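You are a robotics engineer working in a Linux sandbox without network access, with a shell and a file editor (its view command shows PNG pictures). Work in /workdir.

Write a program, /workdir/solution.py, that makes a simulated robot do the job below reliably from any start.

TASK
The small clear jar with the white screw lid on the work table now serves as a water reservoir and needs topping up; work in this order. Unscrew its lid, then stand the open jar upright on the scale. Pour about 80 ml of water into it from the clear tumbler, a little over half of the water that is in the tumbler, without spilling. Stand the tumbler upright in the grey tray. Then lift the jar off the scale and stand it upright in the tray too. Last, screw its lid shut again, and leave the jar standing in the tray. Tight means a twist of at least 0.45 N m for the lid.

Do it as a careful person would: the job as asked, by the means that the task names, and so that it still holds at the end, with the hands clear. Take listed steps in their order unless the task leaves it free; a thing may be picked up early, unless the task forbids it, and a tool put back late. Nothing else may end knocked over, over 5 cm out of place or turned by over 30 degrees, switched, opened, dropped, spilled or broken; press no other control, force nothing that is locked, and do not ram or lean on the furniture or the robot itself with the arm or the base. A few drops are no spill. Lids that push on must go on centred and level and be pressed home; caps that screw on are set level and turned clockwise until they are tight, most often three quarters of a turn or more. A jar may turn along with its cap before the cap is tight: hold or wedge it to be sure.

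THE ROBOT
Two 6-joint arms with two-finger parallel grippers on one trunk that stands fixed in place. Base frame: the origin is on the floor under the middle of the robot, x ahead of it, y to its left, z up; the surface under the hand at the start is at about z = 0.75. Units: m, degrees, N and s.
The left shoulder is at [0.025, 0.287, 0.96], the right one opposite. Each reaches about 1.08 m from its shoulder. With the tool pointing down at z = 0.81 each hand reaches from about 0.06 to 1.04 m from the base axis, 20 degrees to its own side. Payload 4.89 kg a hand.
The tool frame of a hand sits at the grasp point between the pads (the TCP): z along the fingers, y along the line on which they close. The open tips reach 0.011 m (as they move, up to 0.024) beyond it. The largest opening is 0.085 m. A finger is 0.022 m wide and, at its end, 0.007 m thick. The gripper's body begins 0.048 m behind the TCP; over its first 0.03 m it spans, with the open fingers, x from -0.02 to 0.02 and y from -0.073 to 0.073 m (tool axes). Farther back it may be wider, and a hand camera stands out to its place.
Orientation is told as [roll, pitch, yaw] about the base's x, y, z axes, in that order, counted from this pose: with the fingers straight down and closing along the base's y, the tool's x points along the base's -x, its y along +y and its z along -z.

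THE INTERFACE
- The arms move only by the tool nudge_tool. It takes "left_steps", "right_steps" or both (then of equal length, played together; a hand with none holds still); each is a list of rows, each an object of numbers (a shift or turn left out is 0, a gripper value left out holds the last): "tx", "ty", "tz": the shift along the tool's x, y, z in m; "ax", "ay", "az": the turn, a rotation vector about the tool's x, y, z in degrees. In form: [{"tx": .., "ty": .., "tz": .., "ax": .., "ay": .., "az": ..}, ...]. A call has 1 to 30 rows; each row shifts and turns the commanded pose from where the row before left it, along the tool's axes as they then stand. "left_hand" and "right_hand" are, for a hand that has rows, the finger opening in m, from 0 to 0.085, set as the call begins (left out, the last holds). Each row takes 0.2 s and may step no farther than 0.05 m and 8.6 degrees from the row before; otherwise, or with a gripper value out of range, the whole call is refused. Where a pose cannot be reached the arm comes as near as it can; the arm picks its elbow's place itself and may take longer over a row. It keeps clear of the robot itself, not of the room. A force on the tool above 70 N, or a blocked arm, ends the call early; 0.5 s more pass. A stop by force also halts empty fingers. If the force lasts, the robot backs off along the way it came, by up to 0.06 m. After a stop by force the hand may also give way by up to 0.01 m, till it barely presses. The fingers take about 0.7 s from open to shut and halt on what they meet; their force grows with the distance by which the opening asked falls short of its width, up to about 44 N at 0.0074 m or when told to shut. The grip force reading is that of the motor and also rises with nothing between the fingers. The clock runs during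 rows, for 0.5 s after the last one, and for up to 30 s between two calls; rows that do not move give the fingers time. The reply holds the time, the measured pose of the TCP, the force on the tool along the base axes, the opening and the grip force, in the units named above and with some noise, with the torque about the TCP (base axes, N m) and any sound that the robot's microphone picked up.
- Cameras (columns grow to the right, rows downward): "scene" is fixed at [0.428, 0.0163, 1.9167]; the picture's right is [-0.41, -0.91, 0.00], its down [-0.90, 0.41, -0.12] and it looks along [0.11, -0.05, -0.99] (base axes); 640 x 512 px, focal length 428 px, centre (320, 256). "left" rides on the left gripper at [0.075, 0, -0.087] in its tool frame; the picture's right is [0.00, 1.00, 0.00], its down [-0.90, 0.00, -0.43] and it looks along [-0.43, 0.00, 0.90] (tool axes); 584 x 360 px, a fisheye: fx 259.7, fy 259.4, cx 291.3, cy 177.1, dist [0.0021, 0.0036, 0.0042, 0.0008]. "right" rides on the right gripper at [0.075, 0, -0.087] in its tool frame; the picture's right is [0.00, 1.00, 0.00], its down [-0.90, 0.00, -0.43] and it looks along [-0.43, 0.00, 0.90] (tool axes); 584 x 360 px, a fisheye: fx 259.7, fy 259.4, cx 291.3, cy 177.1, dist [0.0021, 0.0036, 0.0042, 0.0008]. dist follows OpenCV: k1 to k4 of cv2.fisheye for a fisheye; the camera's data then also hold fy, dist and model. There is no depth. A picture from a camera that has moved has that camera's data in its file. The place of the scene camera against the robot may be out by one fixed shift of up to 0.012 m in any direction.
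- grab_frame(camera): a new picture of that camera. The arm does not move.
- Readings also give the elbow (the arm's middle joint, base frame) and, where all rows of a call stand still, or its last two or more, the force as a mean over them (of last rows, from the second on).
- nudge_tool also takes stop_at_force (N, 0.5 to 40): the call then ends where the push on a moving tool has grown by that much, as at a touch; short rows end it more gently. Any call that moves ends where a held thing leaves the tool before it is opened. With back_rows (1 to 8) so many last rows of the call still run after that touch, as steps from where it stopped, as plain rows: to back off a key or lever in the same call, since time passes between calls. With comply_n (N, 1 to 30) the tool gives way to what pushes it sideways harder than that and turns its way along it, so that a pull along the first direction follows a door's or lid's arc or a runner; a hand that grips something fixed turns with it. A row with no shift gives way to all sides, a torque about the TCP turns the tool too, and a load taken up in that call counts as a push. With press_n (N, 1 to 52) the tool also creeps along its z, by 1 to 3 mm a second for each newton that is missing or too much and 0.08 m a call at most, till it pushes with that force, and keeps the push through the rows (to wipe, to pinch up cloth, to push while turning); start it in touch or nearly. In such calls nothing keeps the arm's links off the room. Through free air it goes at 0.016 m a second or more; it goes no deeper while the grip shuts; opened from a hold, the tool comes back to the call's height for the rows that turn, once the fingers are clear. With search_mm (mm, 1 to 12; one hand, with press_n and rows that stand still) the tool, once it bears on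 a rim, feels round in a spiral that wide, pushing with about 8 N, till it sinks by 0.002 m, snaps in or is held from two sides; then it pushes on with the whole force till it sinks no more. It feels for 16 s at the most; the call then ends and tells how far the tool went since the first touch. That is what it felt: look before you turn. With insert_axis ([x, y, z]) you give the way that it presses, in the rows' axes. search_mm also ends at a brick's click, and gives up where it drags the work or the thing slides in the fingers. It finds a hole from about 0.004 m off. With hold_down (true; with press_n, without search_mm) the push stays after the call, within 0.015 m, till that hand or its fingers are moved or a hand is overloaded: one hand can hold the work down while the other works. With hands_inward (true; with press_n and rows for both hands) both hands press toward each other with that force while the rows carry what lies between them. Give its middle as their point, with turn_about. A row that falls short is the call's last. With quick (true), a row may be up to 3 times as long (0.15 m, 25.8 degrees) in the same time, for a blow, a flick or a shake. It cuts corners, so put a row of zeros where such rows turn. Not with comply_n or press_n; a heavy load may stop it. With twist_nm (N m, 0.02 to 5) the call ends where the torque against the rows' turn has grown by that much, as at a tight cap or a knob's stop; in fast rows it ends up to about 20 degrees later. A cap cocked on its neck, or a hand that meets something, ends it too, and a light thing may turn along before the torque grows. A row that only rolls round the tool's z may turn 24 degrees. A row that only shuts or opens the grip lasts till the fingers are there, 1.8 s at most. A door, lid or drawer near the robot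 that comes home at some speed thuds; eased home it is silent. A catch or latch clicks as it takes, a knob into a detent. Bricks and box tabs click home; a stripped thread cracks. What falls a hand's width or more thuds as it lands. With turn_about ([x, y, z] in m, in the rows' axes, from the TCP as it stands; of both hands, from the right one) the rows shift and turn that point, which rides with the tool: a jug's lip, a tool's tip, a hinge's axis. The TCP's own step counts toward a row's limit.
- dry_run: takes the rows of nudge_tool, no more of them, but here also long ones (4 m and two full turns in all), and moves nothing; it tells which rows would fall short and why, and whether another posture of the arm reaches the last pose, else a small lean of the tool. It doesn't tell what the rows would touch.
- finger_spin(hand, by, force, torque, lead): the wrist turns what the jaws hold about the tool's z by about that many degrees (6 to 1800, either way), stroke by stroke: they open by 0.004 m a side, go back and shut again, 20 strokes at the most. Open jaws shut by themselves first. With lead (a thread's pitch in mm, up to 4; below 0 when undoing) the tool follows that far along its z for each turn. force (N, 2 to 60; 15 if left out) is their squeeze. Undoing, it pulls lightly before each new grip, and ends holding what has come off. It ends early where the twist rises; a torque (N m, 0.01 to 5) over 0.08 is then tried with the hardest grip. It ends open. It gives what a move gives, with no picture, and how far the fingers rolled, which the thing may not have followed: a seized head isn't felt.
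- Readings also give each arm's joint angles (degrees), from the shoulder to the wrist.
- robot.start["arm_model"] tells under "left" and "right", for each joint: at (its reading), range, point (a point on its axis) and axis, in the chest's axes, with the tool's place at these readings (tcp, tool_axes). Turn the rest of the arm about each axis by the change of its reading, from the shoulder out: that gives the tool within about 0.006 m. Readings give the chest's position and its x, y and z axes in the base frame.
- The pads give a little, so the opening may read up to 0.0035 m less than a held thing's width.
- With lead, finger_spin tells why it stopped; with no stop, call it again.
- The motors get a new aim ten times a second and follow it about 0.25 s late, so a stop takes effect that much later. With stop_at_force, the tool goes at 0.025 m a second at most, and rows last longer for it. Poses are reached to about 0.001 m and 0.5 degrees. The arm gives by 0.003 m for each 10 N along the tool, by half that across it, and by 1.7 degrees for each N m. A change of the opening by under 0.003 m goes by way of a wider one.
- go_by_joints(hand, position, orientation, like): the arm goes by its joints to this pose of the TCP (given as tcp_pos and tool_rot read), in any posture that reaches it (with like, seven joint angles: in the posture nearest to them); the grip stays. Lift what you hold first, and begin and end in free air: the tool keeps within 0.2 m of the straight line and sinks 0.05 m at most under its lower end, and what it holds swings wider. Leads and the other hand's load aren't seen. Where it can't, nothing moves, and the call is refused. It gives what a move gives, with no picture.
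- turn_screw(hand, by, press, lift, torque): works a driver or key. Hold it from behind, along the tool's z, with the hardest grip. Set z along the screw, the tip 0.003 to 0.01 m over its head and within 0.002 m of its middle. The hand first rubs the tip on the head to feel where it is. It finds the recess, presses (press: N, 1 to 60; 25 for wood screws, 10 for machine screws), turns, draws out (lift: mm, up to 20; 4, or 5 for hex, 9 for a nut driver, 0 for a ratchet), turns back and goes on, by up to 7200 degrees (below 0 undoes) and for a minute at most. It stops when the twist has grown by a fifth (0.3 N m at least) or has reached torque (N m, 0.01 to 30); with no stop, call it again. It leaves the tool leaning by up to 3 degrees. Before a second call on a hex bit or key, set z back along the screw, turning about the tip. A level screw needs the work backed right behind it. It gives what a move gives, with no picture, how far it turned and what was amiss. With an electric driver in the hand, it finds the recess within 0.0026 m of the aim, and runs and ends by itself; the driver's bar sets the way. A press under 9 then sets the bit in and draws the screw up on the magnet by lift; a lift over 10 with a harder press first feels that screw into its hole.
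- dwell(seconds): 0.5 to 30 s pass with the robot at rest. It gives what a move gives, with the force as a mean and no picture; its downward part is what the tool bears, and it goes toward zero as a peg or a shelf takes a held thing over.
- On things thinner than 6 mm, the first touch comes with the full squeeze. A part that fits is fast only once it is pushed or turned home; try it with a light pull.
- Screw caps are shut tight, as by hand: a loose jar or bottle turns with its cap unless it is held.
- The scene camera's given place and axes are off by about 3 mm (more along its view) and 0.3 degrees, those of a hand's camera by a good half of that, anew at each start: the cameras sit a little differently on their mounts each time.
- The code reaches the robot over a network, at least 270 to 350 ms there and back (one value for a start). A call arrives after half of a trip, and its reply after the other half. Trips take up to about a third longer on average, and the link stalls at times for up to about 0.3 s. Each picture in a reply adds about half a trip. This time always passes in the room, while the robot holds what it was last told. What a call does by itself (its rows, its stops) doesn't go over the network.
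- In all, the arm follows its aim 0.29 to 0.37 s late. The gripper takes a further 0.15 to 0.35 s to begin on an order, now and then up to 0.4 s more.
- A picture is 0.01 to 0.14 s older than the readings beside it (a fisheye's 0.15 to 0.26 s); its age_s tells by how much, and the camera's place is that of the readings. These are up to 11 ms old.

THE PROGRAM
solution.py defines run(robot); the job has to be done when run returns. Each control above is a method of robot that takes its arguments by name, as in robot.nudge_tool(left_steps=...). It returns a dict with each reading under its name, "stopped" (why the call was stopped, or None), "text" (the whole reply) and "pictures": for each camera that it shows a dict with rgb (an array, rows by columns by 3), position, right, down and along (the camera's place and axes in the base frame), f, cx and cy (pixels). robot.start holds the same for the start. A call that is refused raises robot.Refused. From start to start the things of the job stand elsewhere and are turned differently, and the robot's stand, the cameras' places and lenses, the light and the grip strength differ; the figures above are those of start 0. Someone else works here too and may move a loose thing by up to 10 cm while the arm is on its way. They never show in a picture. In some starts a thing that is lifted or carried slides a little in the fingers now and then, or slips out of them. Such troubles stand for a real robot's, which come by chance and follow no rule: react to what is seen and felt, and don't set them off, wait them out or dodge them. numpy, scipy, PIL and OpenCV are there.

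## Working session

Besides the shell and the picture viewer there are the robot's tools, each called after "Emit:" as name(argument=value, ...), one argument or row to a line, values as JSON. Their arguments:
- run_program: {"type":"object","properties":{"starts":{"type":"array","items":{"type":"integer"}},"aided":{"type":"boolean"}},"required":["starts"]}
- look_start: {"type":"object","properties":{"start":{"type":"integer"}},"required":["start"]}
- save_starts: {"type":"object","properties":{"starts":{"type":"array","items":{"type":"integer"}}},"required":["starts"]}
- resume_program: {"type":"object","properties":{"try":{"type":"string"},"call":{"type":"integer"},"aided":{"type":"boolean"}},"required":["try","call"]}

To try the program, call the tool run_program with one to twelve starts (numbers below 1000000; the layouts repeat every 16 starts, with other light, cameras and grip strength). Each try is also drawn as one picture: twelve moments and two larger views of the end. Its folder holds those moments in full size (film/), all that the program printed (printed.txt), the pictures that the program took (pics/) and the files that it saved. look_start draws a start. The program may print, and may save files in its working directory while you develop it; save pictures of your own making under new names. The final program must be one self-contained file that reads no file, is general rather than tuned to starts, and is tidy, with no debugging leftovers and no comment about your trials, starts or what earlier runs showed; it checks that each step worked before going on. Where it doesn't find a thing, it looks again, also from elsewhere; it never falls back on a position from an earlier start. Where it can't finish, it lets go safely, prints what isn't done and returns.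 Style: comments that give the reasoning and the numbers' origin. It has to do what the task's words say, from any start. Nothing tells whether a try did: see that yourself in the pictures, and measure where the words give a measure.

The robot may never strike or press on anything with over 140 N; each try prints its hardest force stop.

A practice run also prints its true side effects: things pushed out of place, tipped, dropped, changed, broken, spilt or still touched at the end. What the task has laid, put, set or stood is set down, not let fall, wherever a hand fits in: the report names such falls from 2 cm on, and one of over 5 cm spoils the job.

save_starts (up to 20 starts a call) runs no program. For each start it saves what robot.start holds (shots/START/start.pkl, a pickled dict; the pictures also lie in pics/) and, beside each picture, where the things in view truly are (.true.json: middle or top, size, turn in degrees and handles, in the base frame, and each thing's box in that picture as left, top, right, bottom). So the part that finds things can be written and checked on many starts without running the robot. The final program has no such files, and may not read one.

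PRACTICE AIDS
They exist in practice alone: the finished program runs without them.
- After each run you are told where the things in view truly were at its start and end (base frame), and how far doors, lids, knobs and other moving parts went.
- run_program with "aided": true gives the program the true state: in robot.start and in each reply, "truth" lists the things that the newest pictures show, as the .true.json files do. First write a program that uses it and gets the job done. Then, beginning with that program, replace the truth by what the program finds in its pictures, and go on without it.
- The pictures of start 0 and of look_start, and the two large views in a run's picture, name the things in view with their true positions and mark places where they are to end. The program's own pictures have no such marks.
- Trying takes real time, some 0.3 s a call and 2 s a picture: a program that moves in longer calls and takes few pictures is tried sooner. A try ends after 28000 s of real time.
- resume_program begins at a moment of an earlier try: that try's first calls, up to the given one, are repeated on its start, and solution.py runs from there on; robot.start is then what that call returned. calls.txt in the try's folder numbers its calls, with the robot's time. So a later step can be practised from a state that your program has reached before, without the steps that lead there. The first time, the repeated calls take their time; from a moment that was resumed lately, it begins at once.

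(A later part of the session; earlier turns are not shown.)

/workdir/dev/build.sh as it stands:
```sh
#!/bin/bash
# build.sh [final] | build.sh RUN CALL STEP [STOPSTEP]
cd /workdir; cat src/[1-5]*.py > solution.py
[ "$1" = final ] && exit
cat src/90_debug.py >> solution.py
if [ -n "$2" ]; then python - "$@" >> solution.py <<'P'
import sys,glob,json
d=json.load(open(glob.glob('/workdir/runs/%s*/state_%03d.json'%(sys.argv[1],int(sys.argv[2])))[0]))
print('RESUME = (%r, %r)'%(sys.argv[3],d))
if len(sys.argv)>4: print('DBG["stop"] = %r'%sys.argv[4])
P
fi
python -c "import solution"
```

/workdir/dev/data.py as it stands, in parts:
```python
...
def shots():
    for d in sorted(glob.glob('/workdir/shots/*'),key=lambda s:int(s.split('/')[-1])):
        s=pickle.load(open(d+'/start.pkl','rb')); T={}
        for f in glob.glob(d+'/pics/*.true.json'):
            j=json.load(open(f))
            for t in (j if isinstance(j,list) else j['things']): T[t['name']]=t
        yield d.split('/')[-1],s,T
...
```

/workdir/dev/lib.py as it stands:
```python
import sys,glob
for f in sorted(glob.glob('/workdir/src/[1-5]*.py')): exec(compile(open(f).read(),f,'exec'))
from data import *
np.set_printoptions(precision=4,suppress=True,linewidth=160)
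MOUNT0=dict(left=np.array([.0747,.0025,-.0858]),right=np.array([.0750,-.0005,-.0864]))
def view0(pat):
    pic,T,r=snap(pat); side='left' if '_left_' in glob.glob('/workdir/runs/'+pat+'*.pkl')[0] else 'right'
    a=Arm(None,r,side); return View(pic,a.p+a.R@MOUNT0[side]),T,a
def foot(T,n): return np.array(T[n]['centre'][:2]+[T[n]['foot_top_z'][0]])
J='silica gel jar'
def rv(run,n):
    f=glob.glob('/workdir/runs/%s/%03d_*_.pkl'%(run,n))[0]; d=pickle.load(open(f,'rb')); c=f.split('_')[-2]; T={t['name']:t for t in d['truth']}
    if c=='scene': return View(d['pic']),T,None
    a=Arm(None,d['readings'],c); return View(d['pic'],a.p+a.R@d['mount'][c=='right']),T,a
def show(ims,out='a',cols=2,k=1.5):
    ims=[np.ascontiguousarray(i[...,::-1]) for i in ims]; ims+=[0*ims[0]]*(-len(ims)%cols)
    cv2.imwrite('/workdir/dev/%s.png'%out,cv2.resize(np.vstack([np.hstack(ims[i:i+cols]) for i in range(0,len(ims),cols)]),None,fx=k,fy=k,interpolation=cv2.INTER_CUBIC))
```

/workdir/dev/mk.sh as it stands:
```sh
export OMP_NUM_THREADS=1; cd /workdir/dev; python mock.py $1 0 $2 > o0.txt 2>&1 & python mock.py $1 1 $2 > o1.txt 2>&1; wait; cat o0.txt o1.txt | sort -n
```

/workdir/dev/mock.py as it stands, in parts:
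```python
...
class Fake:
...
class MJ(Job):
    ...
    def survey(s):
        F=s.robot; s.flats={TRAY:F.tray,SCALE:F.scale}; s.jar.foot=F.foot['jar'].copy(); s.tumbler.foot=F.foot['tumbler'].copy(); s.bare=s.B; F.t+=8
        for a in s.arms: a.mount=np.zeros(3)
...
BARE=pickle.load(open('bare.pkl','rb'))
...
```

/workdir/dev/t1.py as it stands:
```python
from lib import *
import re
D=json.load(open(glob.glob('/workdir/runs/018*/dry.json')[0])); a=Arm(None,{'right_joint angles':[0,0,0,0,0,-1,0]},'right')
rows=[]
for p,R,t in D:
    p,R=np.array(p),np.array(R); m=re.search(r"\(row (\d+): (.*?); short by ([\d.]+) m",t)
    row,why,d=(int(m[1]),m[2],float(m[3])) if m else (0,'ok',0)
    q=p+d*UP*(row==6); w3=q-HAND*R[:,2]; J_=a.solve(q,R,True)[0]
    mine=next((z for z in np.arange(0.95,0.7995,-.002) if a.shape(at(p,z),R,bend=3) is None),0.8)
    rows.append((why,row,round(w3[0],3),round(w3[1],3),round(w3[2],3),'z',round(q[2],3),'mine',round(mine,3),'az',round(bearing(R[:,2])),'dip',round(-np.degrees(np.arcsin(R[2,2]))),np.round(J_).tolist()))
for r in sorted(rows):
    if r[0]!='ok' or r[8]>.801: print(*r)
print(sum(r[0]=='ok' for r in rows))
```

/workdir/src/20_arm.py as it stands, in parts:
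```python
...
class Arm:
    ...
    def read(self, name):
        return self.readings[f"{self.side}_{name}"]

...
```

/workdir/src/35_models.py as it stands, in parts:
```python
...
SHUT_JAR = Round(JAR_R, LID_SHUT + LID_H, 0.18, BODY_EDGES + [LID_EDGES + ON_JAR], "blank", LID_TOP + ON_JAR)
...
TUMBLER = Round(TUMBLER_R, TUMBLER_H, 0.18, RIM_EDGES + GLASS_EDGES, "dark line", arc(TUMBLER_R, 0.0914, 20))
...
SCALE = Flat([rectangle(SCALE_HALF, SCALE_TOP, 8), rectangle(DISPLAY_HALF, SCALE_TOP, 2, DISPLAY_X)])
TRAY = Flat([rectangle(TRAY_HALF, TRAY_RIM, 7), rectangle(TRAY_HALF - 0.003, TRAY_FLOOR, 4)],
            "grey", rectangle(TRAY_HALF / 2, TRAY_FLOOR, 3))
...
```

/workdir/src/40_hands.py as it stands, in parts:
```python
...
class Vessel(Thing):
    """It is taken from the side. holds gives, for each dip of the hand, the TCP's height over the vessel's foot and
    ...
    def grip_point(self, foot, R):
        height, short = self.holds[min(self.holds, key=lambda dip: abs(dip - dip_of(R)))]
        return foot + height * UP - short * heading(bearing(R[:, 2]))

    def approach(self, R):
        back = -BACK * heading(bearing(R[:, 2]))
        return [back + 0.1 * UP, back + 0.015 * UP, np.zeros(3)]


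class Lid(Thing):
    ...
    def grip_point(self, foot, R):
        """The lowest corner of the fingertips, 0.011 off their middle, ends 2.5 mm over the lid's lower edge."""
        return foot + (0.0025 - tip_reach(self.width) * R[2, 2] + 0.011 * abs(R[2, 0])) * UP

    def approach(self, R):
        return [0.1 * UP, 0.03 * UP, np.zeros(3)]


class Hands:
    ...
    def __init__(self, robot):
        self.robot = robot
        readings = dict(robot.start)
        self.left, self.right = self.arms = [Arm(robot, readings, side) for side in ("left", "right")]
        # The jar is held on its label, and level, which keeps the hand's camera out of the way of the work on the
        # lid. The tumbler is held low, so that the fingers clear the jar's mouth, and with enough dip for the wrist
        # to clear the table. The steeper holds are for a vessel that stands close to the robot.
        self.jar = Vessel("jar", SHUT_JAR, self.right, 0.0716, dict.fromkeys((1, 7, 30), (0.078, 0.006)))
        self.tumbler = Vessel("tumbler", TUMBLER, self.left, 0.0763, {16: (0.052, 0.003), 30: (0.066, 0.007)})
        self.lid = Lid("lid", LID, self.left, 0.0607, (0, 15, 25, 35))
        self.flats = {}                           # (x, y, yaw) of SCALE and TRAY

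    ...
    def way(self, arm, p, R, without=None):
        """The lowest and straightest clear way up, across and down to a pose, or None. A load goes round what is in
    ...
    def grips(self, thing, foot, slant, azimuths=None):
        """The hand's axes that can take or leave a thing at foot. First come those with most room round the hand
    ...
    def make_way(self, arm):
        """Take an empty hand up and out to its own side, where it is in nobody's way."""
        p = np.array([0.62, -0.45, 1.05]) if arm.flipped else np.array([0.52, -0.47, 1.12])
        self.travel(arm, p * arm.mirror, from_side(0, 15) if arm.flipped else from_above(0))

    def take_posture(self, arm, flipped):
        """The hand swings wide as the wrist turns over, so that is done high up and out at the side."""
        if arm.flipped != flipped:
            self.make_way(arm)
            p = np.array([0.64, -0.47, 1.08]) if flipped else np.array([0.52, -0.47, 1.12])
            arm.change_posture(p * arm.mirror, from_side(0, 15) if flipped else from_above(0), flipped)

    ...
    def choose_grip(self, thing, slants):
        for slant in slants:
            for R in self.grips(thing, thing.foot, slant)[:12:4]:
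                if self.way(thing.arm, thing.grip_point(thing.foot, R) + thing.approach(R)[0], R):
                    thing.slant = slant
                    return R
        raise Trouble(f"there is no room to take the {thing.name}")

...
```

```bash
cd /workdir/dev; cat t2.py; cat > t4.py <<'E'
from mock import *
n,st,T=[s for s in shots() if s[0]=='2'][0]
F=Fake(st,T,np.random.default_rng(0),[],0); j=MJ(F); F.job=j; j.B=BARE[n]; j.plans=[]; j.survey()
j.make_way(j.left); j.take_posture(j.right,True)
j.tumbler.foot=np.array([.9,.5,.75]); j.flats={TRAY:np.array([1.5,0,0]),SCALE:np.array([1.5,0.5,0])}
j.jar.holds={1:(.078,.006),30:(.078,.006),45:(.082,.008),55:(.084,.008)}
for sl in (30,45,55):
    print('dip',sl)
    for x in (.28,.31,.34,.37,.40):
        row=[]
        for y in np.arange(-.5,.11,.075):
            j.jar.foot=np.array([x,y,.75])
            G=j.grips(j.jar,j.jar.foot,sl)
            ok=next((k for k,R in enumerate(G[:24:3]) if j.way(j.right,j.jar.grip_point(j.jar.foot,R)+j.jar.approach(R)[0],R)),None)
            row.append('%2d/%s'%(len(G),'-' if ok is None else ok))
        print(x,' '.join(row),flush=True)
E
time python t4.py
```

```text
exec(open('t1.py').read().split('rows=[]')[0])
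for p,R,t in D:
    p,R=np.array(p),np.array(R); m=re.search(r"\(row (\d+): (.*?); short by ([\d.]+) m",t)
    row,why,d=(int(m[1]),m[2],float(m[3])) if m else (0,'ok',0)
    if row==6:
        q=p+(d-.002)*UP
        if a.shape(q,R,bend=3) is not None: print('missed',np.round(q-HAND*R[:,2],3),np.round(a.solve(q,R,True)[0]))
    elif row: print('top',a.shape(at(p,.95),R) is None,np.round(a.solve(at(p,.95),R,True)[0]))
def window(side,f,dip,h,short,pts):
    a=Arm(None,{side+'_joint angles':[0,0,0,0,0,-1,0]},side); ok=[]
    for az in range(-120,122,3):
        R=from_side(az,dip); hd=heading(az); p=at(f,TABLE+h)-short*hd
        if all(a.shape(p-b*hd+u*UP,R) is not None for b,u in pts): ok.append(az)
    return ok
pts=[(0,0),(.07,.015),(.07,.09),(0,.04)]
for side,h,short,dips,ys in(('right',.078,.006,(1,7,16,30),np.arange(-.53,.16,.04)),('left',.052,.003,(16,22,30),np.arange(-.12,.4,.04))):
  for dip in dips:
    print(side,dip); xs=np.arange(.345,.54,.025); print('      ',' '.join('%9.3f'%x for x in xs))
    for y in ys:
        w=[window(side,(x,y),dip,h,short,pts) for x in xs]; print('%6.2f'%y,' '.join('%4d,%4d'%(v[0],v[-1]) if v else '    -    ' for v in w))
dip 30
0.28  5/-  5/-  4/-  0/-  0/-  3/-  7/0 22/0 24/0
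0.31  4/-  5/-  4/-  4/-  0/-  3/-  9/0 25/0 27/0
0.34  4/-  4/-  4/-  4/-  4/-  5/0 13/0 28/0 30/0
0.37  4/-  4/-  4/-  4/-  4/1 10/0 23/0 31/0 32/0
0.4  3/-  3/-  4/-  4/1  8/1 15/0 30/0 32/0 32/0
dip 45
0.28 10/2  8/-  9/-  5/-  1/-  4/0 19/2 27/0 28/0
0.31 12/2 10/3 12/- 10/-  6/-  9/1 29/2 30/0 31/0
0.34 14/0 13/2 13/3 16/3 19/0 28/0 48/0 41/0 37/0
0.37 16/0 15/0 16/0 16/0 24/0 35/0 45/0 42/0 37/0
0.4 17/0 16/0 17/0 22/0 29/0 46/0 44/0 43/0 39/0
dip 55
0.28 12/0 11/0 11/0 12/0  7/0 15/0 30/0 38/0 33/0
0.31 15/0 13/0 15/0 17/0 19/0 34/0 45/0 48/0 38/0
0.34 17/0 16/0 17/0 18/0 26/0 46/0 45/0 44/0 38/0
0.37 18/0 18/0 18/0 22/0 32/0 46/0 45/0 43/0 41/0
0.4 24/0 21/0 24/0 30/0 46/0 45/0 48/0 42/0 39/0
real	3m56.799s
user	3m56.520s
sys	0m0.192s
```

```bash
cd /workdir; python - <<'E'
import re
p='src/40_hands.py'; s=open(p).read()
s=s.replace('''        self.jar = Vessel("jar", SHUT_JAR, self.right, 0.0716, dict.fromkeys((1, 7, 30), (0.078, 0.006)))
        self.tumbler = Vessel("tumbler", TUMBLER, self.left, 0.0763, {16: (0.052, 0.003), 30: (0.066, 0.007)})
''','''        self.jar = Vessel("jar", SHUT_JAR, self.right, 0.0716, {1: (0.078, 0.006), 7: (0.078, 0.006), 50: (0.088, 0.005)})
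        self.tumbler = Vessel("tumbler", TUMBLER, self.left, 0.0763, {16: (0.052, 0.003), 45: (0.068, 0.005)})
''')
s=s.replace("self.grips(thing, thing.foot, slant)[:12:4]","self.grips(thing, thing.foot, slant)[:18:2]")
open(p,'w').write(s)
E
cd dev; time ./mk.sh plain 0
```

```text
bash: ./mk.sh: Permission denied

real	0m0.001s
user	0m0.001s
sys	0m0.000s
```

```bash
cd /workdir/dev; time bash mk.sh plain 0
```

```text
 0 0 288s [8, 90, 22, 48, 16, 32, 62, 10] cpu 17 79 36 high 0.04 ['j1', (0, -115, 60), 't16', 'j1', (15, -100, 35), 'l15'] {} [] ['Done.']
 1 1 302s [8, 103, 22, 47, 16, 32, 63, 11] cpu 20 85 39 high 0.04 ['j50', 'j1', (0, -115, 60), 't16', 'j1', (0, -115, 60), 'l0'] {} [] ['Done.']
 2 2 303s [8, 107, 22, 46, 16, 33, 62, 10] cpu 19 85 39 high 0.04 ['j50', 'j1', (0, -115, 60), 't16', 'j1', (15, -105, 35), 'l15'] {} [] ['Done.']
 3 3 305s [8, 106, 22, 46, 16, 32, 63, 11] cpu 20 86 39 high 0.04 ['j50', 'j1', (0, -115, 60), 't16', 'j1', (0, -115, 60), 'l0'] {} [] ['Done.']
 4 4 284s [8, 78, 23, 46, 16, 33, 71, 10] cpu 15 80 34 high 0.04 ['j1', (0, -115, 60), 't16', 'j1', (25, -85, 20), 'l25'] {} [] ['Done.']
 5 5 276s [8, 78, 23, 45, 16, 32, 64, 10] cpu 17 77 34 high 0.04 ['j1', (0, -115, 60), 't16', 'j1', (0, -115, 60), 'l0'] {} [] ['Done.']
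 6 6 288s [8, 89, 22, 47, 16, 32, 64, 10] cpu 19 80 36 high 0.04 ['j1', (0, -115, 60), 't16', 'j1', (0, -115, 60), 'l0'] {} [] ['Done.']
 7 7 307s [8, 79, 23, 75, 16, 32, 63, 11] cpu 19 86 39 high 0.04 ['j1', (0, -115, 60), 't45', 't16', 'j1', (0, -115, 60), 'l0'] {} [] ['Done.']
 8 8 278s [8, 78, 23, 46, 17, 32, 64, 11] cpu 17 77 34 high 0.04 ['j1', (0, -115, 60), 't16', 'j1', (0, -115, 60), 'l0'] {} [] ['Done.']
 9 9 305s [8, 78, 22, 75, 16, 32, 64, 10] cpu 19 86 39 high 0.04 ['j1', (0, -115, 60), 't45', 't16', 'j1', (0, -115, 60), 'l0'] {} [] ['Done.']
10 10 283s [8, 77, 22, 47, 16, 33, 70, 10] cpu 14 80 34 high 0.04 ['j1', (0, -115, 60), 't16', 'j1', (25, -80, 20), 'l25'] {} [] ['Done.']
11 11 303s [8, 107, 22, 44, 16, 32, 63, 11] cpu 19 86 39 high 0.04 ['j50', 'j1', (0, -115, 60), 't16', 'j1', (0, -115, 60), 'l0'] {} [] ['Done.']
12 12 308s [8, 107, 22, 48, 16, 32, 64, 10] cpu 20 86 39 high 0.04 ['j50', 'j1', (0, -115, 60), 't16', 'j1', (0, -115, 60), 'l0'] {} [] ['Done.']
13 13 323s [8, 89, 23, 45, 16, 33, 99, 9] cpu 13 100 34 high 0.04 ['j7', (0, -85, 60), 't16', 'j1', (35, -65, -25), 'l35'] {'arms': (5, 'open_jar')} [] ['Done.']
14 14 278s [8, 77, 23, 47, 16, 32, 64, 11] cpu 17 77 34 high 0.04 ['j1', (0, -115, 60), 't16', 'j1', (0, -115, 60), 'l0'] {} [] ['Done.']
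15 15 303s [8, 93, 24, 46, 16, 33, 73, 10] cpu 15 84 34 high 0.04 ['j7', (0, -85, 60), 't16', 'j1', (15, -75, 35), 'l15'] {'arms': (5, 'open_jar')} [] ['Done.']
real	2m24.059s
user	4m38.940s
sys	0m0.427s
```

```bash
cd /workdir; bash dev/build.sh; df -h /workdir | tail -1; du -sh runs
```

```text
/dev/vda        252G  1.8G   80G   3% /
271M	runs
```

Emit:
run_program(
  starts=[1,2,3,4,5,6,7,9,10,11,12,15],
  aided=true,
)

```text
start 1: the program ran to its end; ended at 370 s after 139 calls; force stops 0; side effects: none; picture: runs/019_start1/film.png
truly, at the start (base frame, m): silica gel jar middle [0.401, -0.178, 0.809], turned -79.0 degrees; kitchen scale pan top [0.728, 0.11, 0.768], turned -90.0 degrees; tumbler middle [0.458, 0.12, 0.796], turned -22.0 degrees; print tray top [0.935, 0.23, 0.753], turned -90.0 degrees; lid middle [0.401, -0.178, 0.864], turned -79.0 degrees; hex key middle [0.7, 0.31, 0.752], turned -10.0 degrees; printed gear middle [0.64, -0.132, 0.759], turned -56.0 degrees; printed gear middle [0.66, -0.08, 0.759], turned -90.0 degrees; printed gear middle [0.688, -0.125, 0.759], turned -73.0 degrees; pliers middle [0.688, -0.357, 0.758], turned -20.0 degrees
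truly, at the end (base frame, m): silica gel jar middle [0.904, 0.194, 0.813], turned -25.0 degrees; kitchen scale pan top [0.728, 0.11, 0.768], turned -90.0 degrees; tumbler middle [0.928, 0.306, 0.8], turned -22.0 degrees; print tray top [0.935, 0.23, 0.753], turned -90.0 degrees; sanding block middle [0.66, -0.47, 0.765], turned 5.0 degrees; pliers middle [0.688, -0.357, 0.758], turned -20.0 degrees; marker pen middle [0.645, -0.61, 0.759], turned -78.0 degrees; sponge middle [0.835, -0.485, 0.766]; scrap cup middle [0.79, -0.62, 0.783], turned -90.0 degrees; support scrap middle [0.782, -0.634, 0.76], turned -50.0 degrees; support scrap middle [0.807, -0.62, 0.76], turned -10.0 degrees; rubber stamp middle [0.65, -0.75, 0.789], turned -90.0 degrees; printed gear middle [0.64, -0.132, 0.759], turned -56.0 degrees; printed gear middle [0.688, -0.125, 0.759], turned -73.0 degrees; hex key middle [0.7, 0.31, 0.752], turned -10.0 degrees
truly, parts that move: kitchen scale tare button slides from 0 (shut) to 2 (open) mm: -0 at the start, -0 to -0 on the way, -0 at the end
4]
left_elbow: [0.4288, 0.3714, 1.1671]
right_tcp_pos: [0.8993, 0.1903, 0.8333]
right_tool_rot: [0.4, 89.1, -149.3]
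right_contact_force: [-3.2, -5.4, 0.6]
right_mean force: [-0.63, 0.48, 0.01]
right_ft_torque: [-0.21, -0.33, 0.13]
right_width: 0.0713
right_grip_force: 43.7
right_joint angles: [28.1, 77.0, 0.0, 30.6, 16.6, -87.8, 0.0]
right_elbow: [0.4212, -0.2205, 1.0554]
left joints allow a turn about the tool's z of: [240.0, -100.0]
the left tool went since the first touch: [-0.0002, -0.0013, 0.0002]
chest position: [-0.0003, -0.0001, 0.9597]
chest axes: [[1.0, 0.0, 0.0002], [0.0, 1.0, 0.0001], [-0.0002, -0.0001, 1.0]]
[122 322.3] lay_lid_on [-0.0007, -0.0007, 0.1087] cpu 1.6
[123 326.7]   L 17 {'twist_nm': 0.25} p [0.9043, 0.1934, 0.8839] w 0.0599 F [0.3, 2.3, 6.8] Tz 0.0  
[124 331.1]   L 17 {'twist_nm': 0.25} p [0.9044, 0.1928, 0.8829] w 0.0599 F [0.5, 3.1, 6.4] Tz 0.04  
[125 333.1]   L 1 {'left_hand': 0.073} p [0.9044, 0.1932, 0.883] w 0.0734 F [0.1, -1.2, -0.1] Tz 0.0  
[126 338.6]   L 23  p [0.9036, 0.1918, 0.8777] w 0.0734 F [-0.1, -0.4, 0.0] Tz -0.02  
[127 340.1]   L 3  p [0.9043, 0.1937, 0.8826] w 0.0734 F [-0.3, 0.0, 1.0] Tz 0.03  
[128 342.3]   L 1 {'left_hand': 0.0} p [0.9043, 0.1936, 0.8829] w 0.0608 F [-0.2, -0.3, 2.9] Tz -0.01  
[129 346.2]   L 17 {'twist_nm': 0.25} p [0.9041, 0.194, 0.8821] w 0.0608 F [-1.3, 0.2, 0.1] Tz -0.37 STOP stopped in row 16 (left hand): the torque grew by the amount asked; th 
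[130 348.2]   L 5  p [0.9041, 0.1937, 0.8822] w 0.0608 F [-1.1, -0.3, 0.2] Tz 0.53  
[131 349.9]   L 4  p [0.904, 0.1941, 0.8822] w 0.0608 F [0.7, -3.2, 0.1] Tz 0.7  
[131 349.9] tighten True cpu 0.1
[132 351.4]   L 1 {'left_hand': 0.076} p [0.9038, 0.1954, 0.8822] w 0.0768 F [0.1, -0.8, -0.1] Tz 0.0  
[133 353.4]   L 5  p [0.9049, 0.1942, 0.9117] w 0.0768 F [0.1, 0.0, 0.0] Tz 0.01  
[134 357.8]   L 17  p [0.518, 0.4696, 1.1212] w 0.0768 F [0.4, -0.3, 0.0] Tz 0.02  
[135 357.8] PIC right
[135 357.8] lid_on_jar ([0.9029, 0.1932, 0.8609], 'jar', [0.9044, 0.1942, 0.7541]) cpu 0.6
[135 357.8] ===== leave_jar
[136 360.4]   R 1 {'right_hand': 0.085} p [0.8993, 0.1911, 0.8332] w 0.0853 F [-0.5, 0.6, -0.2] Tz -0.02  
[137 362.8]   R 7  p [0.8387, 0.1563, 0.8485] w 0.0853 F [-0.8, -0.3, -0.8] Tz 0.03  
[138 362.8] PIC right
[138 362.8] sight ('jar', True, [0.9046, 0.1942, 0.754], [(0.42, [0.9046, 0.1942]), (0.42, [0.9046, 0.1942])]) cpu 0.6
[139 369.8]   R 23  p [0.6195, -0.4497, 1.0506] w 0.0853 F [0.5, 0.3, -1.1] Tz 0.01  
Done.
[139 369.8] end

start 2: the program ran to its end; ended at 375 s after 142 calls; force stops 0; side effects: none; picture: runs/019_start2/film.png
truly, at the start (base frame, m): silica gel jar middle [0.366, -0.283, 0.809], turned -3.0 degrees; kitchen scale pan top [0.728, 0.01, 0.768], turned -90.0 degrees; tumbler middle [0.468, 0.052, 0.796], turned 129.0 degrees; print tray top [0.935, 0.13, 0.753], turned -90.0 degrees; lid middle [0.366, -0.283, 0.864], turned -3.0 degrees; hex key middle [0.7, 0.21, 0.752], turned -10.0 degrees
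truly, at the end (base frame, m): silica gel jar middle [0.907, 0.096, 0.813], turned 89.0 degrees; kitchen scale pan top [0.728, 0.01, 0.768], turned -90.0 degrees; tumbler middle [0.91, 0.206, 0.8], turned 131.0 degrees; print tray top [0.935, 0.13, 0.753], turned -90.0 degrees; pliers middle [0.688, -0.458, 0.758], turned -20.0 degrees; sanding block middle [0.66, -0.57, 0.765], turned 5.0 degrees; printed gear middle [0.64, -0.232, 0.759], turned -56.0 degrees; printed gear middle [0.688, -0.225, 0.759], turned -73.0 degrees; sponge middle [0.835, -0.585, 0.766]; marker pen middle [0.645, -0.71, 0.759], turned -78.0 degrees; printed gear middle [0.66, -0.18, 0.759], turned -90.0 degrees; scrap cup middle [0.79, -0.72, 0.783], turned -90.0 degrees; support scrap middle [0.807, -0.72, 0.76], turned -10.0 degrees; printed block middle [0.835, -0.19, 0.761], turned -86.0 degrees
truly, parts that move: kitchen scale tare button slides from 0 (shut) to 2 (open) mm: -0 at the start, -0 to -0 on the way, -0 at the end
ool changed by as muc 
[118 312.7] lay_lid_on [0.0002, 0.0004, 0.1098] cpu 1.7
[119 318.8]   L 25 {'twist_nm': 0.25} p [0.9072, 0.0979, 0.8863] w 0.0598 F [-0.2, 2.4, 1.0] Tz 0.07  
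[120 320.4]   L 1 {'left_hand': 0.073} p [0.9068, 0.0971, 0.8851] w 0.0733 F [0.1, -0.4, 1.3] Tz -0.01  
[121 325.2]   L 19  p [0.9071, 0.097, 0.8851] w 0.0733 F [0.8, 0.0, 0.9] Tz -0.02  
[122 326.9]   L 2  p [0.9062, 0.0977, 0.8865] w 0.0733 F [-0.5, 0.0, -0.7] Tz -0.06  
[123 328.4]   L 2  p [0.9063, 0.0958, 0.8852] w 0.0733 F [0.9, 0.8, -0.9] Tz 0.04  
[124 329.8]   L 2  p [0.9066, 0.0966, 0.8863] w 0.0733 F [0.3, 0.3, 0.5] Tz -0.03  
[125 332.3]   L 1 {'left_hand': 0.0} p [0.9065, 0.0964, 0.8863] w 0.0604 F [-0.9, 0.2, 0.2] Tz -0.02  
[126 337.8]   L 25 {'twist_nm': 0.25} p [0.9062, 0.097, 0.8851] w 0.0604 F [-0.6, 1.5, 0.6] Tz -0.38 STOP stopped in row 23 (left hand): the torque grew by the amount asked; th 
[127 339.8]   L 5  p [0.9067, 0.0972, 0.8851] w 0.0604 F [1.7, -1.8, 0.1] Tz 0.56  
[128 341.7]   L 4  p [0.9068, 0.0972, 0.885] w 0.0604 F [0.3, -0.3, -0.3] Tz 0.63  
[129 343.3]   L 1 {'left_hand': 0.073} p [0.906, 0.0974, 0.8853] w 0.0735 F [0.4, 0.3, 0.1] Tz 0.01  
[130 347.9]   L 18  p [0.9063, 0.0974, 0.8847] w 0.0735 F [0.5, -0.1, 0.5] Tz -0.01  
[131 349.3]   L 2  p [0.9072, 0.096, 0.8851] w 0.0735 F [-0.4, 0.3, 0.1] Tz 0.0  
[132 350.9]   L 2  p [0.906, 0.0964, 0.8849] w 0.0735 F [-0.8, 0.4, -0.6] Tz -0.02  
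[133 353.2]   L 1 {'left_hand': 0.0} p [0.9055, 0.0956, 0.8852] w 0.0604 F [-0.5, -0.8, -0.5] Tz 0.02  
[134 355.2]   L 5  p [0.9054, 0.0957, 0.8852] w 0.0604 F [2.2, -0.8, 1.4] Tz 0.86  
[134 355.2] tighten True cpu 0.2
[135 357.0]   L 1 {'left_hand': 0.076} p [0.9052, 0.0958, 0.8848] w 0.0763 F [0.0, 0.1, -0.5] Tz 0.01  
[136 359.1]   L 5  p [0.9054, 0.0957, 0.9155] w 0.0763 F [-0.1, -0.5, 0.1] Tz 0.0  
[137 363.9]   L 18  p [0.5209, 0.4712, 1.1193] w 0.0763 F [-0.9, 0.1, -0.3] Tz 0.04  
[138 363.9] PIC right
[138 363.9] lid_on_jar ([0.9051, 0.0946, 0.8605], 'jar', [0.9062, 0.0959, 0.7535]) cpu 0.7
[138 363.9] ===== leave_jar
[139 366.7]   R 1 {'right_hand': 0.085} p [0.9011, 0.0906, 0.8323] w 0.085 F [-0.4, 0.5, 0.4] Tz 0.01  
[140 369.1]   R 7  p [0.8513, 0.0412, 0.8467] w 0.085 F [-0.3, -0.2, 0.5] Tz 0.0  
[141 369.1] PIC right
[141 369.1] sight ('jar', True, [0.9053, 0.0948, 0.754], [(0.37, [0.9053, 0.0948]), (0.37, [0.9052, 0.0947])]) cpu 0.5
[142 375.3]   R 19  p [0.6191, -0.4491, 1.049] w 0.085 F [0.2, -0.6, 0.0] Tz -0.03  
Done.
[142 375.3] end

start 3: the program ran to its end; ended at 479 s after 225 calls; force stops 0; side effects: none; picture: runs/019_start3/film.png
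truly, at the start (base frame, m): silica gel jar middle [0.434, -0.3, 0.809], turned -170.0 degrees; kitchen scale pan top [0.728, 0.06, 0.768], turned -90.0 degrees; tumbler middle [0.48, 0.128, 0.796], turned -138.0 degrees; print tray top [0.933, 0.224, 0.753], turned -95.0 degrees; lid middle [0.434, -0.3, 0.864], turned -170.0 degrees; printed gear middle [0.64, -0.182, 0.759], turned -56.0 degrees; printed gear middle [0.66, -0.13, 0.759], turned -90.0 degrees; printed gear middle [0.688, -0.175, 0.759], turned -73.0 degrees; hex key middle [0.7, 0.26, 0.752], turned -10.0 degrees; pliers middle [0.688, -0.408, 0.758], turned -20.0 degrees
truly, at the end (base frame, m): silica gel jar middle [0.911, 0.186, 0.813], turned -84.0 degrees; kitchen scale pan top [0.752, 0.045, 0.768], turned -104.0 degrees; tumbler middle [0.918, 0.299, 0.8], turned -180.0 degrees; print tray top [0.942, 0.219, 0.753], turned -90.0 degrees; lid middle [0.89, 0.245, 0.783], turned -116.0 degrees; kitchen scale middle [0.734, 0.049, 0.759], turned -104.0 degrees; hex key middle [0.7, 0.26, 0.752], turned -10.0 degrees; printed block middle [0.835, -0.14, 0.761], turned -86.0 degrees; printed gear middle [0.66, -0.13, 0.759], turned -90.0 degrees
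truly, parts that move: kitchen scale tare button slides from 0 (shut) to 2 (open) mm: -0 at the start, -0 to -0 on the way, -0 at the end
23 {'twist_nm': 0.25} p [0.9, 0.2097, 0.8977] w 0.0611 F [2.1, 1.7, 8.0] Tz 0.06  
[204 444.7]   L 23 {'twist_nm': 0.25} p [0.8999, 0.2102, 0.8973] w 0.0611 F [0.9, 1.6, 9.4] Tz 0.05  
[205 446.0]   L 23 {'twist_nm': 0.25} p [0.8998, 0.2109, 0.8973] w 0.0611 F [0.7, 0.9, 7.6] Tz 0.01  
[206 447.3]   L 22 {'twist_nm': 0.25} p [0.8995, 0.2121, 0.8971] w 0.0611 F [1.8, 0.1, 8.5] Tz 0.0  
[207 448.7]   L 22 {'twist_nm': 0.25} p [0.8994, 0.2123, 0.8966] w 0.0611 F [0.4, 2.0, 7.7] Tz 0.09  
[208 450.0]   L 22 {'twist_nm': 0.25} p [0.8991, 0.2127, 0.8966] w 0.0611 F [3.1, 0.4, 8.4] Tz 0.07  
[209 451.3]   L 21 {'twist_nm': 0.25} p [0.8995, 0.2135, 0.8965] w 0.0611 F [1.6, 1.0, 8.7] Tz 0.03  
[210 452.6]   L 21 {'twist_nm': 0.25} p [0.8996, 0.2142, 0.8962] w 0.0611 F [1.1, 0.6, 7.9] Tz 0.05  
[211 453.9]   L 20 {'twist_nm': 0.25} p [0.899, 0.2152, 0.8963] w 0.0611 F [2.2, 0.9, 7.2] Tz 0.04  
[212 455.2]   L 20 {'twist_nm': 0.25} p [0.8992, 0.2156, 0.8962] w 0.0611 F [1.1, 2.2, 8.6] Tz 0.04  
[213 456.7]   L 20 {'twist_nm': 0.25} p [0.8995, 0.2171, 0.8957] w 0.0611 F [1.7, 0.5, 8.4] Tz 0.04  
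[214 458.4]   L 19 {'twist_nm': 0.25} p [0.901, 0.2199, 0.8948] w 0.0611 F [1.4, 1.7, 9.0] Tz 0.08  
[215 459.8]   L 17 {'twist_nm': 0.25} p [0.9014, 0.2196, 0.8945] w 0.0611 F [1.2, 2.3, 9.7] Tz 0.05  
[216 461.3]   L 17 {'twist_nm': 0.25} p [0.9026, 0.2215, 0.8937] w 0.0611 F [2.2, 3.0, 9.0] Tz 0.08  
[217 462.8]   L 16 {'twist_nm': 0.25} p [0.9042, 0.2239, 0.8936] w 0.0611 F [2.1, 2.3, 8.5] Tz 0.09  
[218 464.3]   L 15 {'twist_nm': 0.25} p [0.9064, 0.2254, 0.8926] w 0.0611 F [1.2, 4.5, 8.8] Tz 0.08  
[218 464.3] tighten False cpu 0.7
[219 466.6]   L 1 {'left_hand': 0.076} p [0.9068, 0.2254, 0.893] w 0.0764 F [-0.6, 0.1, -0.4] Tz 0.02  
[220 468.1]   L 5  p [0.9033, 0.2232, 0.8973] w 0.0764 F [0.5, 0.1, -0.1] Tz -0.01  
[221 472.3]   L 16  p [0.5185, 0.4702, 1.1206] w 0.0764 F [0.2, 0.2, -0.4] Tz 0.01  
[222 472.3] PIC right
[222 472.3] lid_on_jar (None, 'jar', [0.9107, 0.185, 0.7536]) cpu 0.6
Stopped: the lid is not to be seen on the jar. Not done: screw the lid shut, leave the jar in the tray.
[223 474.7]   R 5 {'stop_at_force': 3.0} p [0.9061, 0.1827, 0.8313] w 0.0711 F [-0.7, 0.1, 2.9] Tz 0.02 STOP stopped in row 3 (right hand): the force on the tool changed by as muc 
[224 476.2]   R 1 {'right_hand': 0.085} p [0.9061, 0.1828, 0.8312] w 0.0851 F [0.1, 0.4, -0.4] Tz 0.02  
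[225 478.5]   R 7  p [0.8463, 0.1467, 0.8468] w 0.0851 F [0.8, -0.5, 0.6] Tz 0.03  
[225 478.5] end

start 4: the program ran to its end; ended at 340 s after 138 calls; force stops 0; side effects: print tray was pushed out of place; picture: runs/019_start4/film.png
truly, at the start (base frame, m): silica gel jar middle [0.54, -0.245, 0.809], turned -50.0 degrees; kitchen scale pan top [0.728, 0.01, 0.768], turned -90.0 degrees; tumbler middle [0.453, -0.025, 0.796], turned 68.0 degrees; print tray top [0.957, 0.087, 0.753], turned -84.0 degrees; lid middle [0.54, -0.245, 0.864], turned -50.0 degrees
truly, at the end (base frame, m): silica gel jar middle [0.91, 0.027, 0.809], turned 30.0 degrees; tumbler middle [0.955, 0.161, 0.8], turned 85.0 degrees; print tray top [1.012, 0.105, 0.753], turned -67.0 degrees; kitchen scale middle [0.745, 0.004, 0.759], turned -108.0 degrees; printed block middle [0.835, -0.19, 0.761], turned -86.0 degrees; kitchen scale tare button middle [0.646, -0.022, 0.769], slid to -0.0 (shut 0.0, open 0.002); hex key middle [0.7, 0.21, 0.752], turned -10.0 degrees; printed gear middle [0.688, -0.225, 0.759], turned -73.0 degrees; beer can middle [1.087, -0.401, 0.834], turned -96.0 degrees; ring pull middle [1.087, -0.401, 0.915], turned -96.0 degrees
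truly, parts that move: kitchen scale tare button slides from 0 (shut) to 2 (open) mm: -0 at the start, -0 to -0 on the way, -0 at the end
, 0.1, -0.1] Tz 0.02  
[120 300.7] PIC right
[120 300.7] sight ('jar', True, [0.903, 0.0198, 0.754], [(0.3, [0.903, 0.0198]), (0.3, [0.9029, 0.0197])]) cpu 0.6
[121 304.5]   R 8  p [0.8975, 0.0181, 0.832] w 0.0855 F [0.1, -1.2, -0.2] Tz 0.01  
[122 304.5] PIC right
[122 304.5] sight ('jar', True, [0.9051, 0.0212, 0.754], [(0.27, [0.9051, 0.0212]), (0.26, [0.906, 0.018])]) cpu 0.6
[123 307.2]   R 2  p [0.8982, 0.0188, 0.8316] w 0.0855 F [0.3, -0.4, -0.4] Tz -0.01  
[124 309.7]   R 1 {'right_hand': 0.0} p [0.8983, 0.0189, 0.832] w 0.0703 F [-0.1, 1.6, -0.3] Tz -0.04  
[125 315.6]   R 10  p [0.9281, 0.0412, 0.8664] w 0.0703 F [-0.3, -0.4, -2.2] Tz 0.03  
[126 315.6] PIC right
[126 315.6] search_held (0.38, 'foot', [0.9337, 0.0461, 0.7847], 'shift', [0.0004, 0.0003, -0.0037], 'lean', [1.3, 1.5]) cpu 0.6
[127 318.2]   R 2  p [0.9258, 0.0392, 0.8691] w 0.0703 F [-0.1, 0.4, -3.2] Tz 0.0  
[128 320.2]   R 10 {'stop_at_force': 5} p [0.926, 0.0379, 0.8617] w 0.0703 F [0.7, 0.0, 0.1] Tz 0.0 STOP stopped in row 6 (right hand): the force on the tool changed by as muc 
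[129 323.0]   R 9  p [0.9249, 0.039, 0.8695] w 0.0703 F [-0.2, 0.0, -3.3] Tz -0.03  
[130 323.0] PIC right
[130 323.0] search_held (0.41, 'foot', [0.9344, 0.048, 0.7863], 'shift', [0.0015, 0.0015, -0.0014], 'lean', [0.1, 0.3]) cpu 0.6
[131 325.6]   R 2  p [0.9236, 0.0378, 0.8709] w 0.0703 F [0.0, -0.9, -2.7] Tz 0.01  
[132 327.7]   R 10 {'stop_at_force': 5} p [0.924, 0.0378, 0.8618] w 0.0703 F [0.0, 0.3, -0.1] Tz -0.02 STOP stopped in row 6 (right hand): the force on the tool changed by as muc 
[133 330.5]   R 9  p [0.9238, 0.0366, 0.8706] w 0.0703 F [0.8, -0.9, -1.3] Tz 0.0  
[134 330.5] PIC right
[134 330.5] search_held (0.4, 'foot', [0.9334, 0.0455, 0.7878], 'shift', [-0.0004, -0.0004, 0.0003], 'lean', [-0.1, 0.1]) cpu 0.7
[135 334.1]   R 10 {'stop_at_force': 5} p [0.9241, 0.0371, 0.8619] w 0.0703 F [0.2, 0.5, 0.0] Tz 0.02 STOP stopped in row 6 (right hand): the force on the tool changed by as muc 
Stopped: the jar did not come to stand. Not done: stand the jar in the tray, screw the lid shut, leave the jar in the tray.
[136 335.6]   R 14 {'stop_at_force': 3.0} p [0.9241, 0.037, 0.8618] w 0.0703 F [0.4, 0.6, 1.6] Tz -0.02 STOP stopped in row 3 (right hand): the force on the tool changed by as muc 
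[137 337.2]   R 1 {'right_hand': 0.085} p [0.9236, 0.0368, 0.8615] w 0.0853 F [-1.9, -0.7, -0.2] Tz -0.01  
[138 339.5]   R 7  p [0.8742, -0.0126, 0.8763] w 0.0853 F [1.3, -0.5, 0.2] Tz 0.0  
[138 339.5] end

start 5: the program ran to its end; ended at 304 s after 115 calls; force stops 0; side effects: none; picture: runs/019_start5/film.png
truly, at the start (base frame, m): silica gel jar middle [0.397, -0.016, 0.809], turned 168.0 degrees; kitchen scale pan top [0.728, 0.06, 0.768], turned -90.0 degrees; tumbler middle [0.533, 0.029, 0.796], turned 180.0 degrees; print tray top [0.935, 0.18, 0.753], turned -90.0 degrees; lid middle [0.397, -0.016, 0.864], turned 168.0 degrees; hex key middle [0.7, 0.26, 0.752], turned -10.0 degrees; printed gear middle [0.64, -0.182, 0.759], turned -56.0 degrees; printed gear middle [0.66, -0.13, 0.759], turned -90.0 degrees; printed gear middle [0.688, -0.175, 0.759], turned -73.0 degrees; kitchen scale middle [0.71, 0.06, 0.759], turned -90.0 degrees; kitchen scale tare button middle [0.624, 0.005, 0.769], slid to -0.0 (shut 0.0, open 0.002)
truly, at the end (base frame, m): silica gel jar middle [0.905, 0.146, 0.813], turned 164.0 degrees; kitchen scale pan top [0.728, 0.06, 0.768], turned -90.0 degrees; tumbler middle [0.917, 0.252, 0.8], turned -165.0 degrees; print tray top [0.935, 0.18, 0.753], turned -90.0 degrees; sanding block middle [0.66, -0.52, 0.765], turned 5.0 degrees; pliers middle [0.688, -0.408, 0.758], turned -20.0 degrees; marker pen middle [0.645, -0.66, 0.759], turned -78.0 degrees; sponge middle [0.835, -0.535, 0.766]; scrap cup middle [0.79, -0.67, 0.783], turned -90.0 degrees; printed gear middle [0.64, -0.182, 0.759], turned -56.0 degrees; support scrap middle [0.782, -0.684, 0.76], turned -50.0 degrees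; printed gear middle [0.688, -0.175, 0.759], turned -73.0 degrees; printed gear middle [0.66, -0.13, 0.759], turned -90.0 degrees; rubber stamp middle [0.65, -0.8, 0.789], turned -90.0 degrees
truly, parts that move: kitchen scale tare button slides from 0 (shut) to 2 (open) mm: -0 at the start, -0 to -0 on the way, -0 at the end
049, 0.1464, 0.9159] w 0.0602 F [1.0, -0.1, 0.5] Tz -0.03  
[ 95 249.6] PIC left
[ 95 249.6] search_held (0.27, 'foot', [0.9051, 0.1467, 0.8946], 'shift', [0.0003, 0.0005, -0.001], 'lean', [-0.5, -0.7]) cpu 0.5
[ 96 249.6] PIC right
[ 96 249.6] search_held (0.41, 'foot', [0.9029, 0.1446, 0.7538], 'shift', [-0.0021, -0.0012, -0.0002], 'lean', [0.8, 0.5]) cpu 0.5
[ 97 253.5]   L 4  p [0.9044, 0.1458, 0.8973] w 0.0602 F [0.2, 0.0, 0.2] Tz -0.02  
[ 98 257.2]   L 19 {'stop_at_force': 4} p [0.9043, 0.1456, 0.884] w 0.0602 F [2.4, 0.2, -1.4] Tz 0.01 STOP stopped in row 14 (left hand): the force on the tool changed by as muc 
[ 98 257.2] lay_lid_on [-0.0006, -0.0002, 0.1088] cpu 1.7
[ 99 261.5]   L 17 {'twist_nm': 0.25} p [0.9041, 0.1466, 0.883] w 0.0602 F [1.6, -0.5, -1.1] Tz 0.04  
[100 265.9]   L 17 {'twist_nm': 0.25} p [0.9054, 0.147, 0.882] w 0.0602 F [-1.6, -0.7, 3.2] Tz -0.02  
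[101 267.8]   L 1 {'left_hand': 0.073} p [0.9054, 0.1471, 0.8819] w 0.0737 F [-0.1, -0.4, -0.1] Tz 0.01  
[102 273.3]   L 23  p [0.9057, 0.1473, 0.8803] w 0.0737 F [-0.8, -0.1, 0.2] Tz 0.02  
[103 274.6]   L 2  p [0.9046, 0.1459, 0.8826] w 0.0737 F [-1.5, 0.2, -0.2] Tz -0.01  
[104 276.7]   L 1 {'left_hand': 0.0} p [0.9045, 0.1459, 0.8829] w 0.0604 F [-0.4, 0.1, 0.1] Tz 0.0  
[105 280.6]   L 17 {'twist_nm': 0.25} p [0.9044, 0.1463, 0.8821] w 0.0604 F [0.2, -0.5, 0.5] Tz -0.39 STOP stopped in row 16 (left hand): the torque grew by the amount asked; th 
[106 282.5]   L 5  p [0.9045, 0.1463, 0.8821] w 0.0604 F [0.8, -0.3, 0.4] Tz 0.51  
[107 284.2]   L 4  p [0.9045, 0.1463, 0.882] w 0.0604 F [-0.3, -0.6, 0.2] Tz 0.75  
[107 284.2] tighten True cpu 0.1
[108 285.9]   L 1 {'left_hand': 0.076} p [0.9045, 0.1463, 0.882] w 0.0763 F [0.9, -0.6, 0.4] Tz 0.0  
[109 287.8]   L 5  p [0.9046, 0.1458, 0.912] w 0.0763 F [0.4, 1.1, -0.1] Tz -0.03  
[110 292.5]   L 18  p [0.5186, 0.4696, 1.1202] w 0.0763 F [0.1, -0.4, -0.8] Tz 0.03  
[111 292.5] PIC right
[111 292.5] lid_on_jar ([0.9035, 0.1453, 0.8607], 'jar', [0.9047, 0.1456, 0.7538]) cpu 0.7
[111 292.5] ===== leave_jar
[112 295.3]   R 1 {'right_hand': 0.085} p [0.8996, 0.143, 0.8317] w 0.0849 F [-0.7, 0.5, -0.8] Tz 0.0  
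[113 297.6]   R 7  p [0.8393, 0.1092, 0.8467] w 0.0849 F [-1.3, 0.1, 1.1] Tz 0.02  
[114 297.6] PIC right
[114 297.6] sight ('jar', True, [0.9047, 0.1461, 0.754], [(0.35, [0.9047, 0.1461]), (0.35, [0.9047, 0.1461])]) cpu 0.6
[115 304.0]   R 21  p [0.6202, -0.4512, 1.0507] w 0.0849 F [0.0, -0.1, -0.6] Tz 0.0  
Done.
[115 304.0] end

start 6: the program ran to its end; ended at 352 s after 154 calls; force stops 0; side effects: none; picture: runs/019_start6/film.png
truly, at the start (base frame, m): silica gel jar middle [0.644, -0.302, 0.809], turned 169.0 degrees; kitchen scale pan top [0.728, 0.06, 0.768], turned -90.0 degrees; tumbler middle [0.443, 0.022, 0.796], turned -69.0 degrees; print tray top [0.935, 0.18, 0.753], turned -90.0 degrees; lid middle [0.644, -0.302, 0.864], turned 169.0 degrees
truly, at the end (base frame, m): silica gel jar middle [0.904, 0.146, 0.813], turned -134.0 degrees; tumbler middle [0.911, 0.256, 0.8], turned -59.0 degrees; lid middle [0.883, 0.22, 0.785], turned -46.0 degrees; kitchen scale middle [0.71, 0.06, 0.759], turned -90.0 degrees; hex key middle [0.7, 0.26, 0.752], turned -10.0 degrees; printed block middle [0.835, -0.14, 0.761], turned -86.0 degrees; printed gear middle [0.66, -0.13, 0.759], turned -90.0 degrees; printed gear middle [0.64, -0.182, 0.759], turned -56.0 degrees
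truly, parts that move: kitchen scale tare button slides from 0 (shut) to 2 (open) mm: -0 at the start, -0 to -0 on the way, -0 at the end
 p [0.8888, 0.1726, 0.8902] w 0.0602 F [-0.6, 0.2, -0.2] Tz 0.01  
[133 317.9]   L 23 {'twist_nm': 0.25} p [0.8884, 0.1736, 0.8905] w 0.0602 F [0.4, 0.4, -0.5] Tz -0.01  
[134 319.3]   L 23 {'twist_nm': 0.25} p [0.8883, 0.1747, 0.889] w 0.0602 F [1.1, 0.0, -0.7] Tz 0.03  
[135 320.6]   L 23 {'twist_nm': 0.25} p [0.8881, 0.1757, 0.8892] w 0.0602 F [-0.3, -0.2, 0.2] Tz 0.02  
[136 322.0]   L 22 {'twist_nm': 0.25} p [0.8878, 0.1757, 0.8891] w 0.0602 F [-0.4, 0.3, -0.4] Tz 0.0  
[137 323.3]   L 22 {'twist_nm': 0.25} p [0.8875, 0.1768, 0.8888] w 0.0602 F [-0.5, 0.0, 0.2] Tz 0.0  
[138 324.7]   L 21 {'twist_nm': 0.25} p [0.8875, 0.1782, 0.8877] w 0.0602 F [0.3, 0.5, -0.7] Tz 0.01  
[139 326.1]   L 21 {'twist_nm': 0.25} p [0.8873, 0.1789, 0.8877] w 0.0602 F [0.6, -1.0, 2.6] Tz 0.0  
[140 327.7]   L 21 {'twist_nm': 0.25} p [0.8875, 0.1802, 0.8878] w 0.0602 F [1.9, -1.7, 2.5] Tz 0.05  
[141 329.1]   L 20 {'twist_nm': 0.25} p [0.8876, 0.1821, 0.8879] w 0.0602 F [1.0, -1.4, 2.5] Tz 0.02  
[142 330.5]   L 20 {'twist_nm': 0.25} p [0.8879, 0.1833, 0.8885] w 0.0602 F [1.0, -0.3, 4.1] Tz 0.03  
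[143 331.8]   L 19 {'twist_nm': 0.25} p [0.8886, 0.1836, 0.8884] w 0.0602 F [2.0, -2.9, 4.7] Tz 0.06  
[144 333.2]   L 19 {'twist_nm': 0.25} p [0.8892, 0.1838, 0.8883] w 0.0602 F [2.8, -3.2, 4.4] Tz 0.12  
[145 334.5]   L 19 {'twist_nm': 0.25} p [0.8896, 0.185, 0.8884] w 0.0602 F [2.8, -2.8, 6.1] Tz 0.13  
[146 335.9]   L 18 {'twist_nm': 0.25} p [0.8901, 0.1862, 0.8887] w 0.0602 F [2.4, -3.0, 4.4] Tz 0.14  
[147 337.2]   L 18 {'twist_nm': 0.25} p [0.891, 0.1862, 0.8886] w 0.0602 F [2.4, -3.3, 6.2] Tz 0.16  
[147 337.2] tighten False cpu 0.7
[148 339.8]   L 1 {'left_hand': 0.076} p [0.8912, 0.1861, 0.8889] w 0.0755 F [0.4, 0.1, 0.6] Tz -0.02  
[149 341.6]   L 5  p [0.8873, 0.1875, 0.9057] w 0.0755 F [0.9, 0.8, 0.1] Tz 0.0  
[150 345.9]   L 16  p [0.5203, 0.4687, 1.1199] w 0.0755 F [-0.6, 0.2, 0.7] Tz 0.02  
[151 345.9] PIC right
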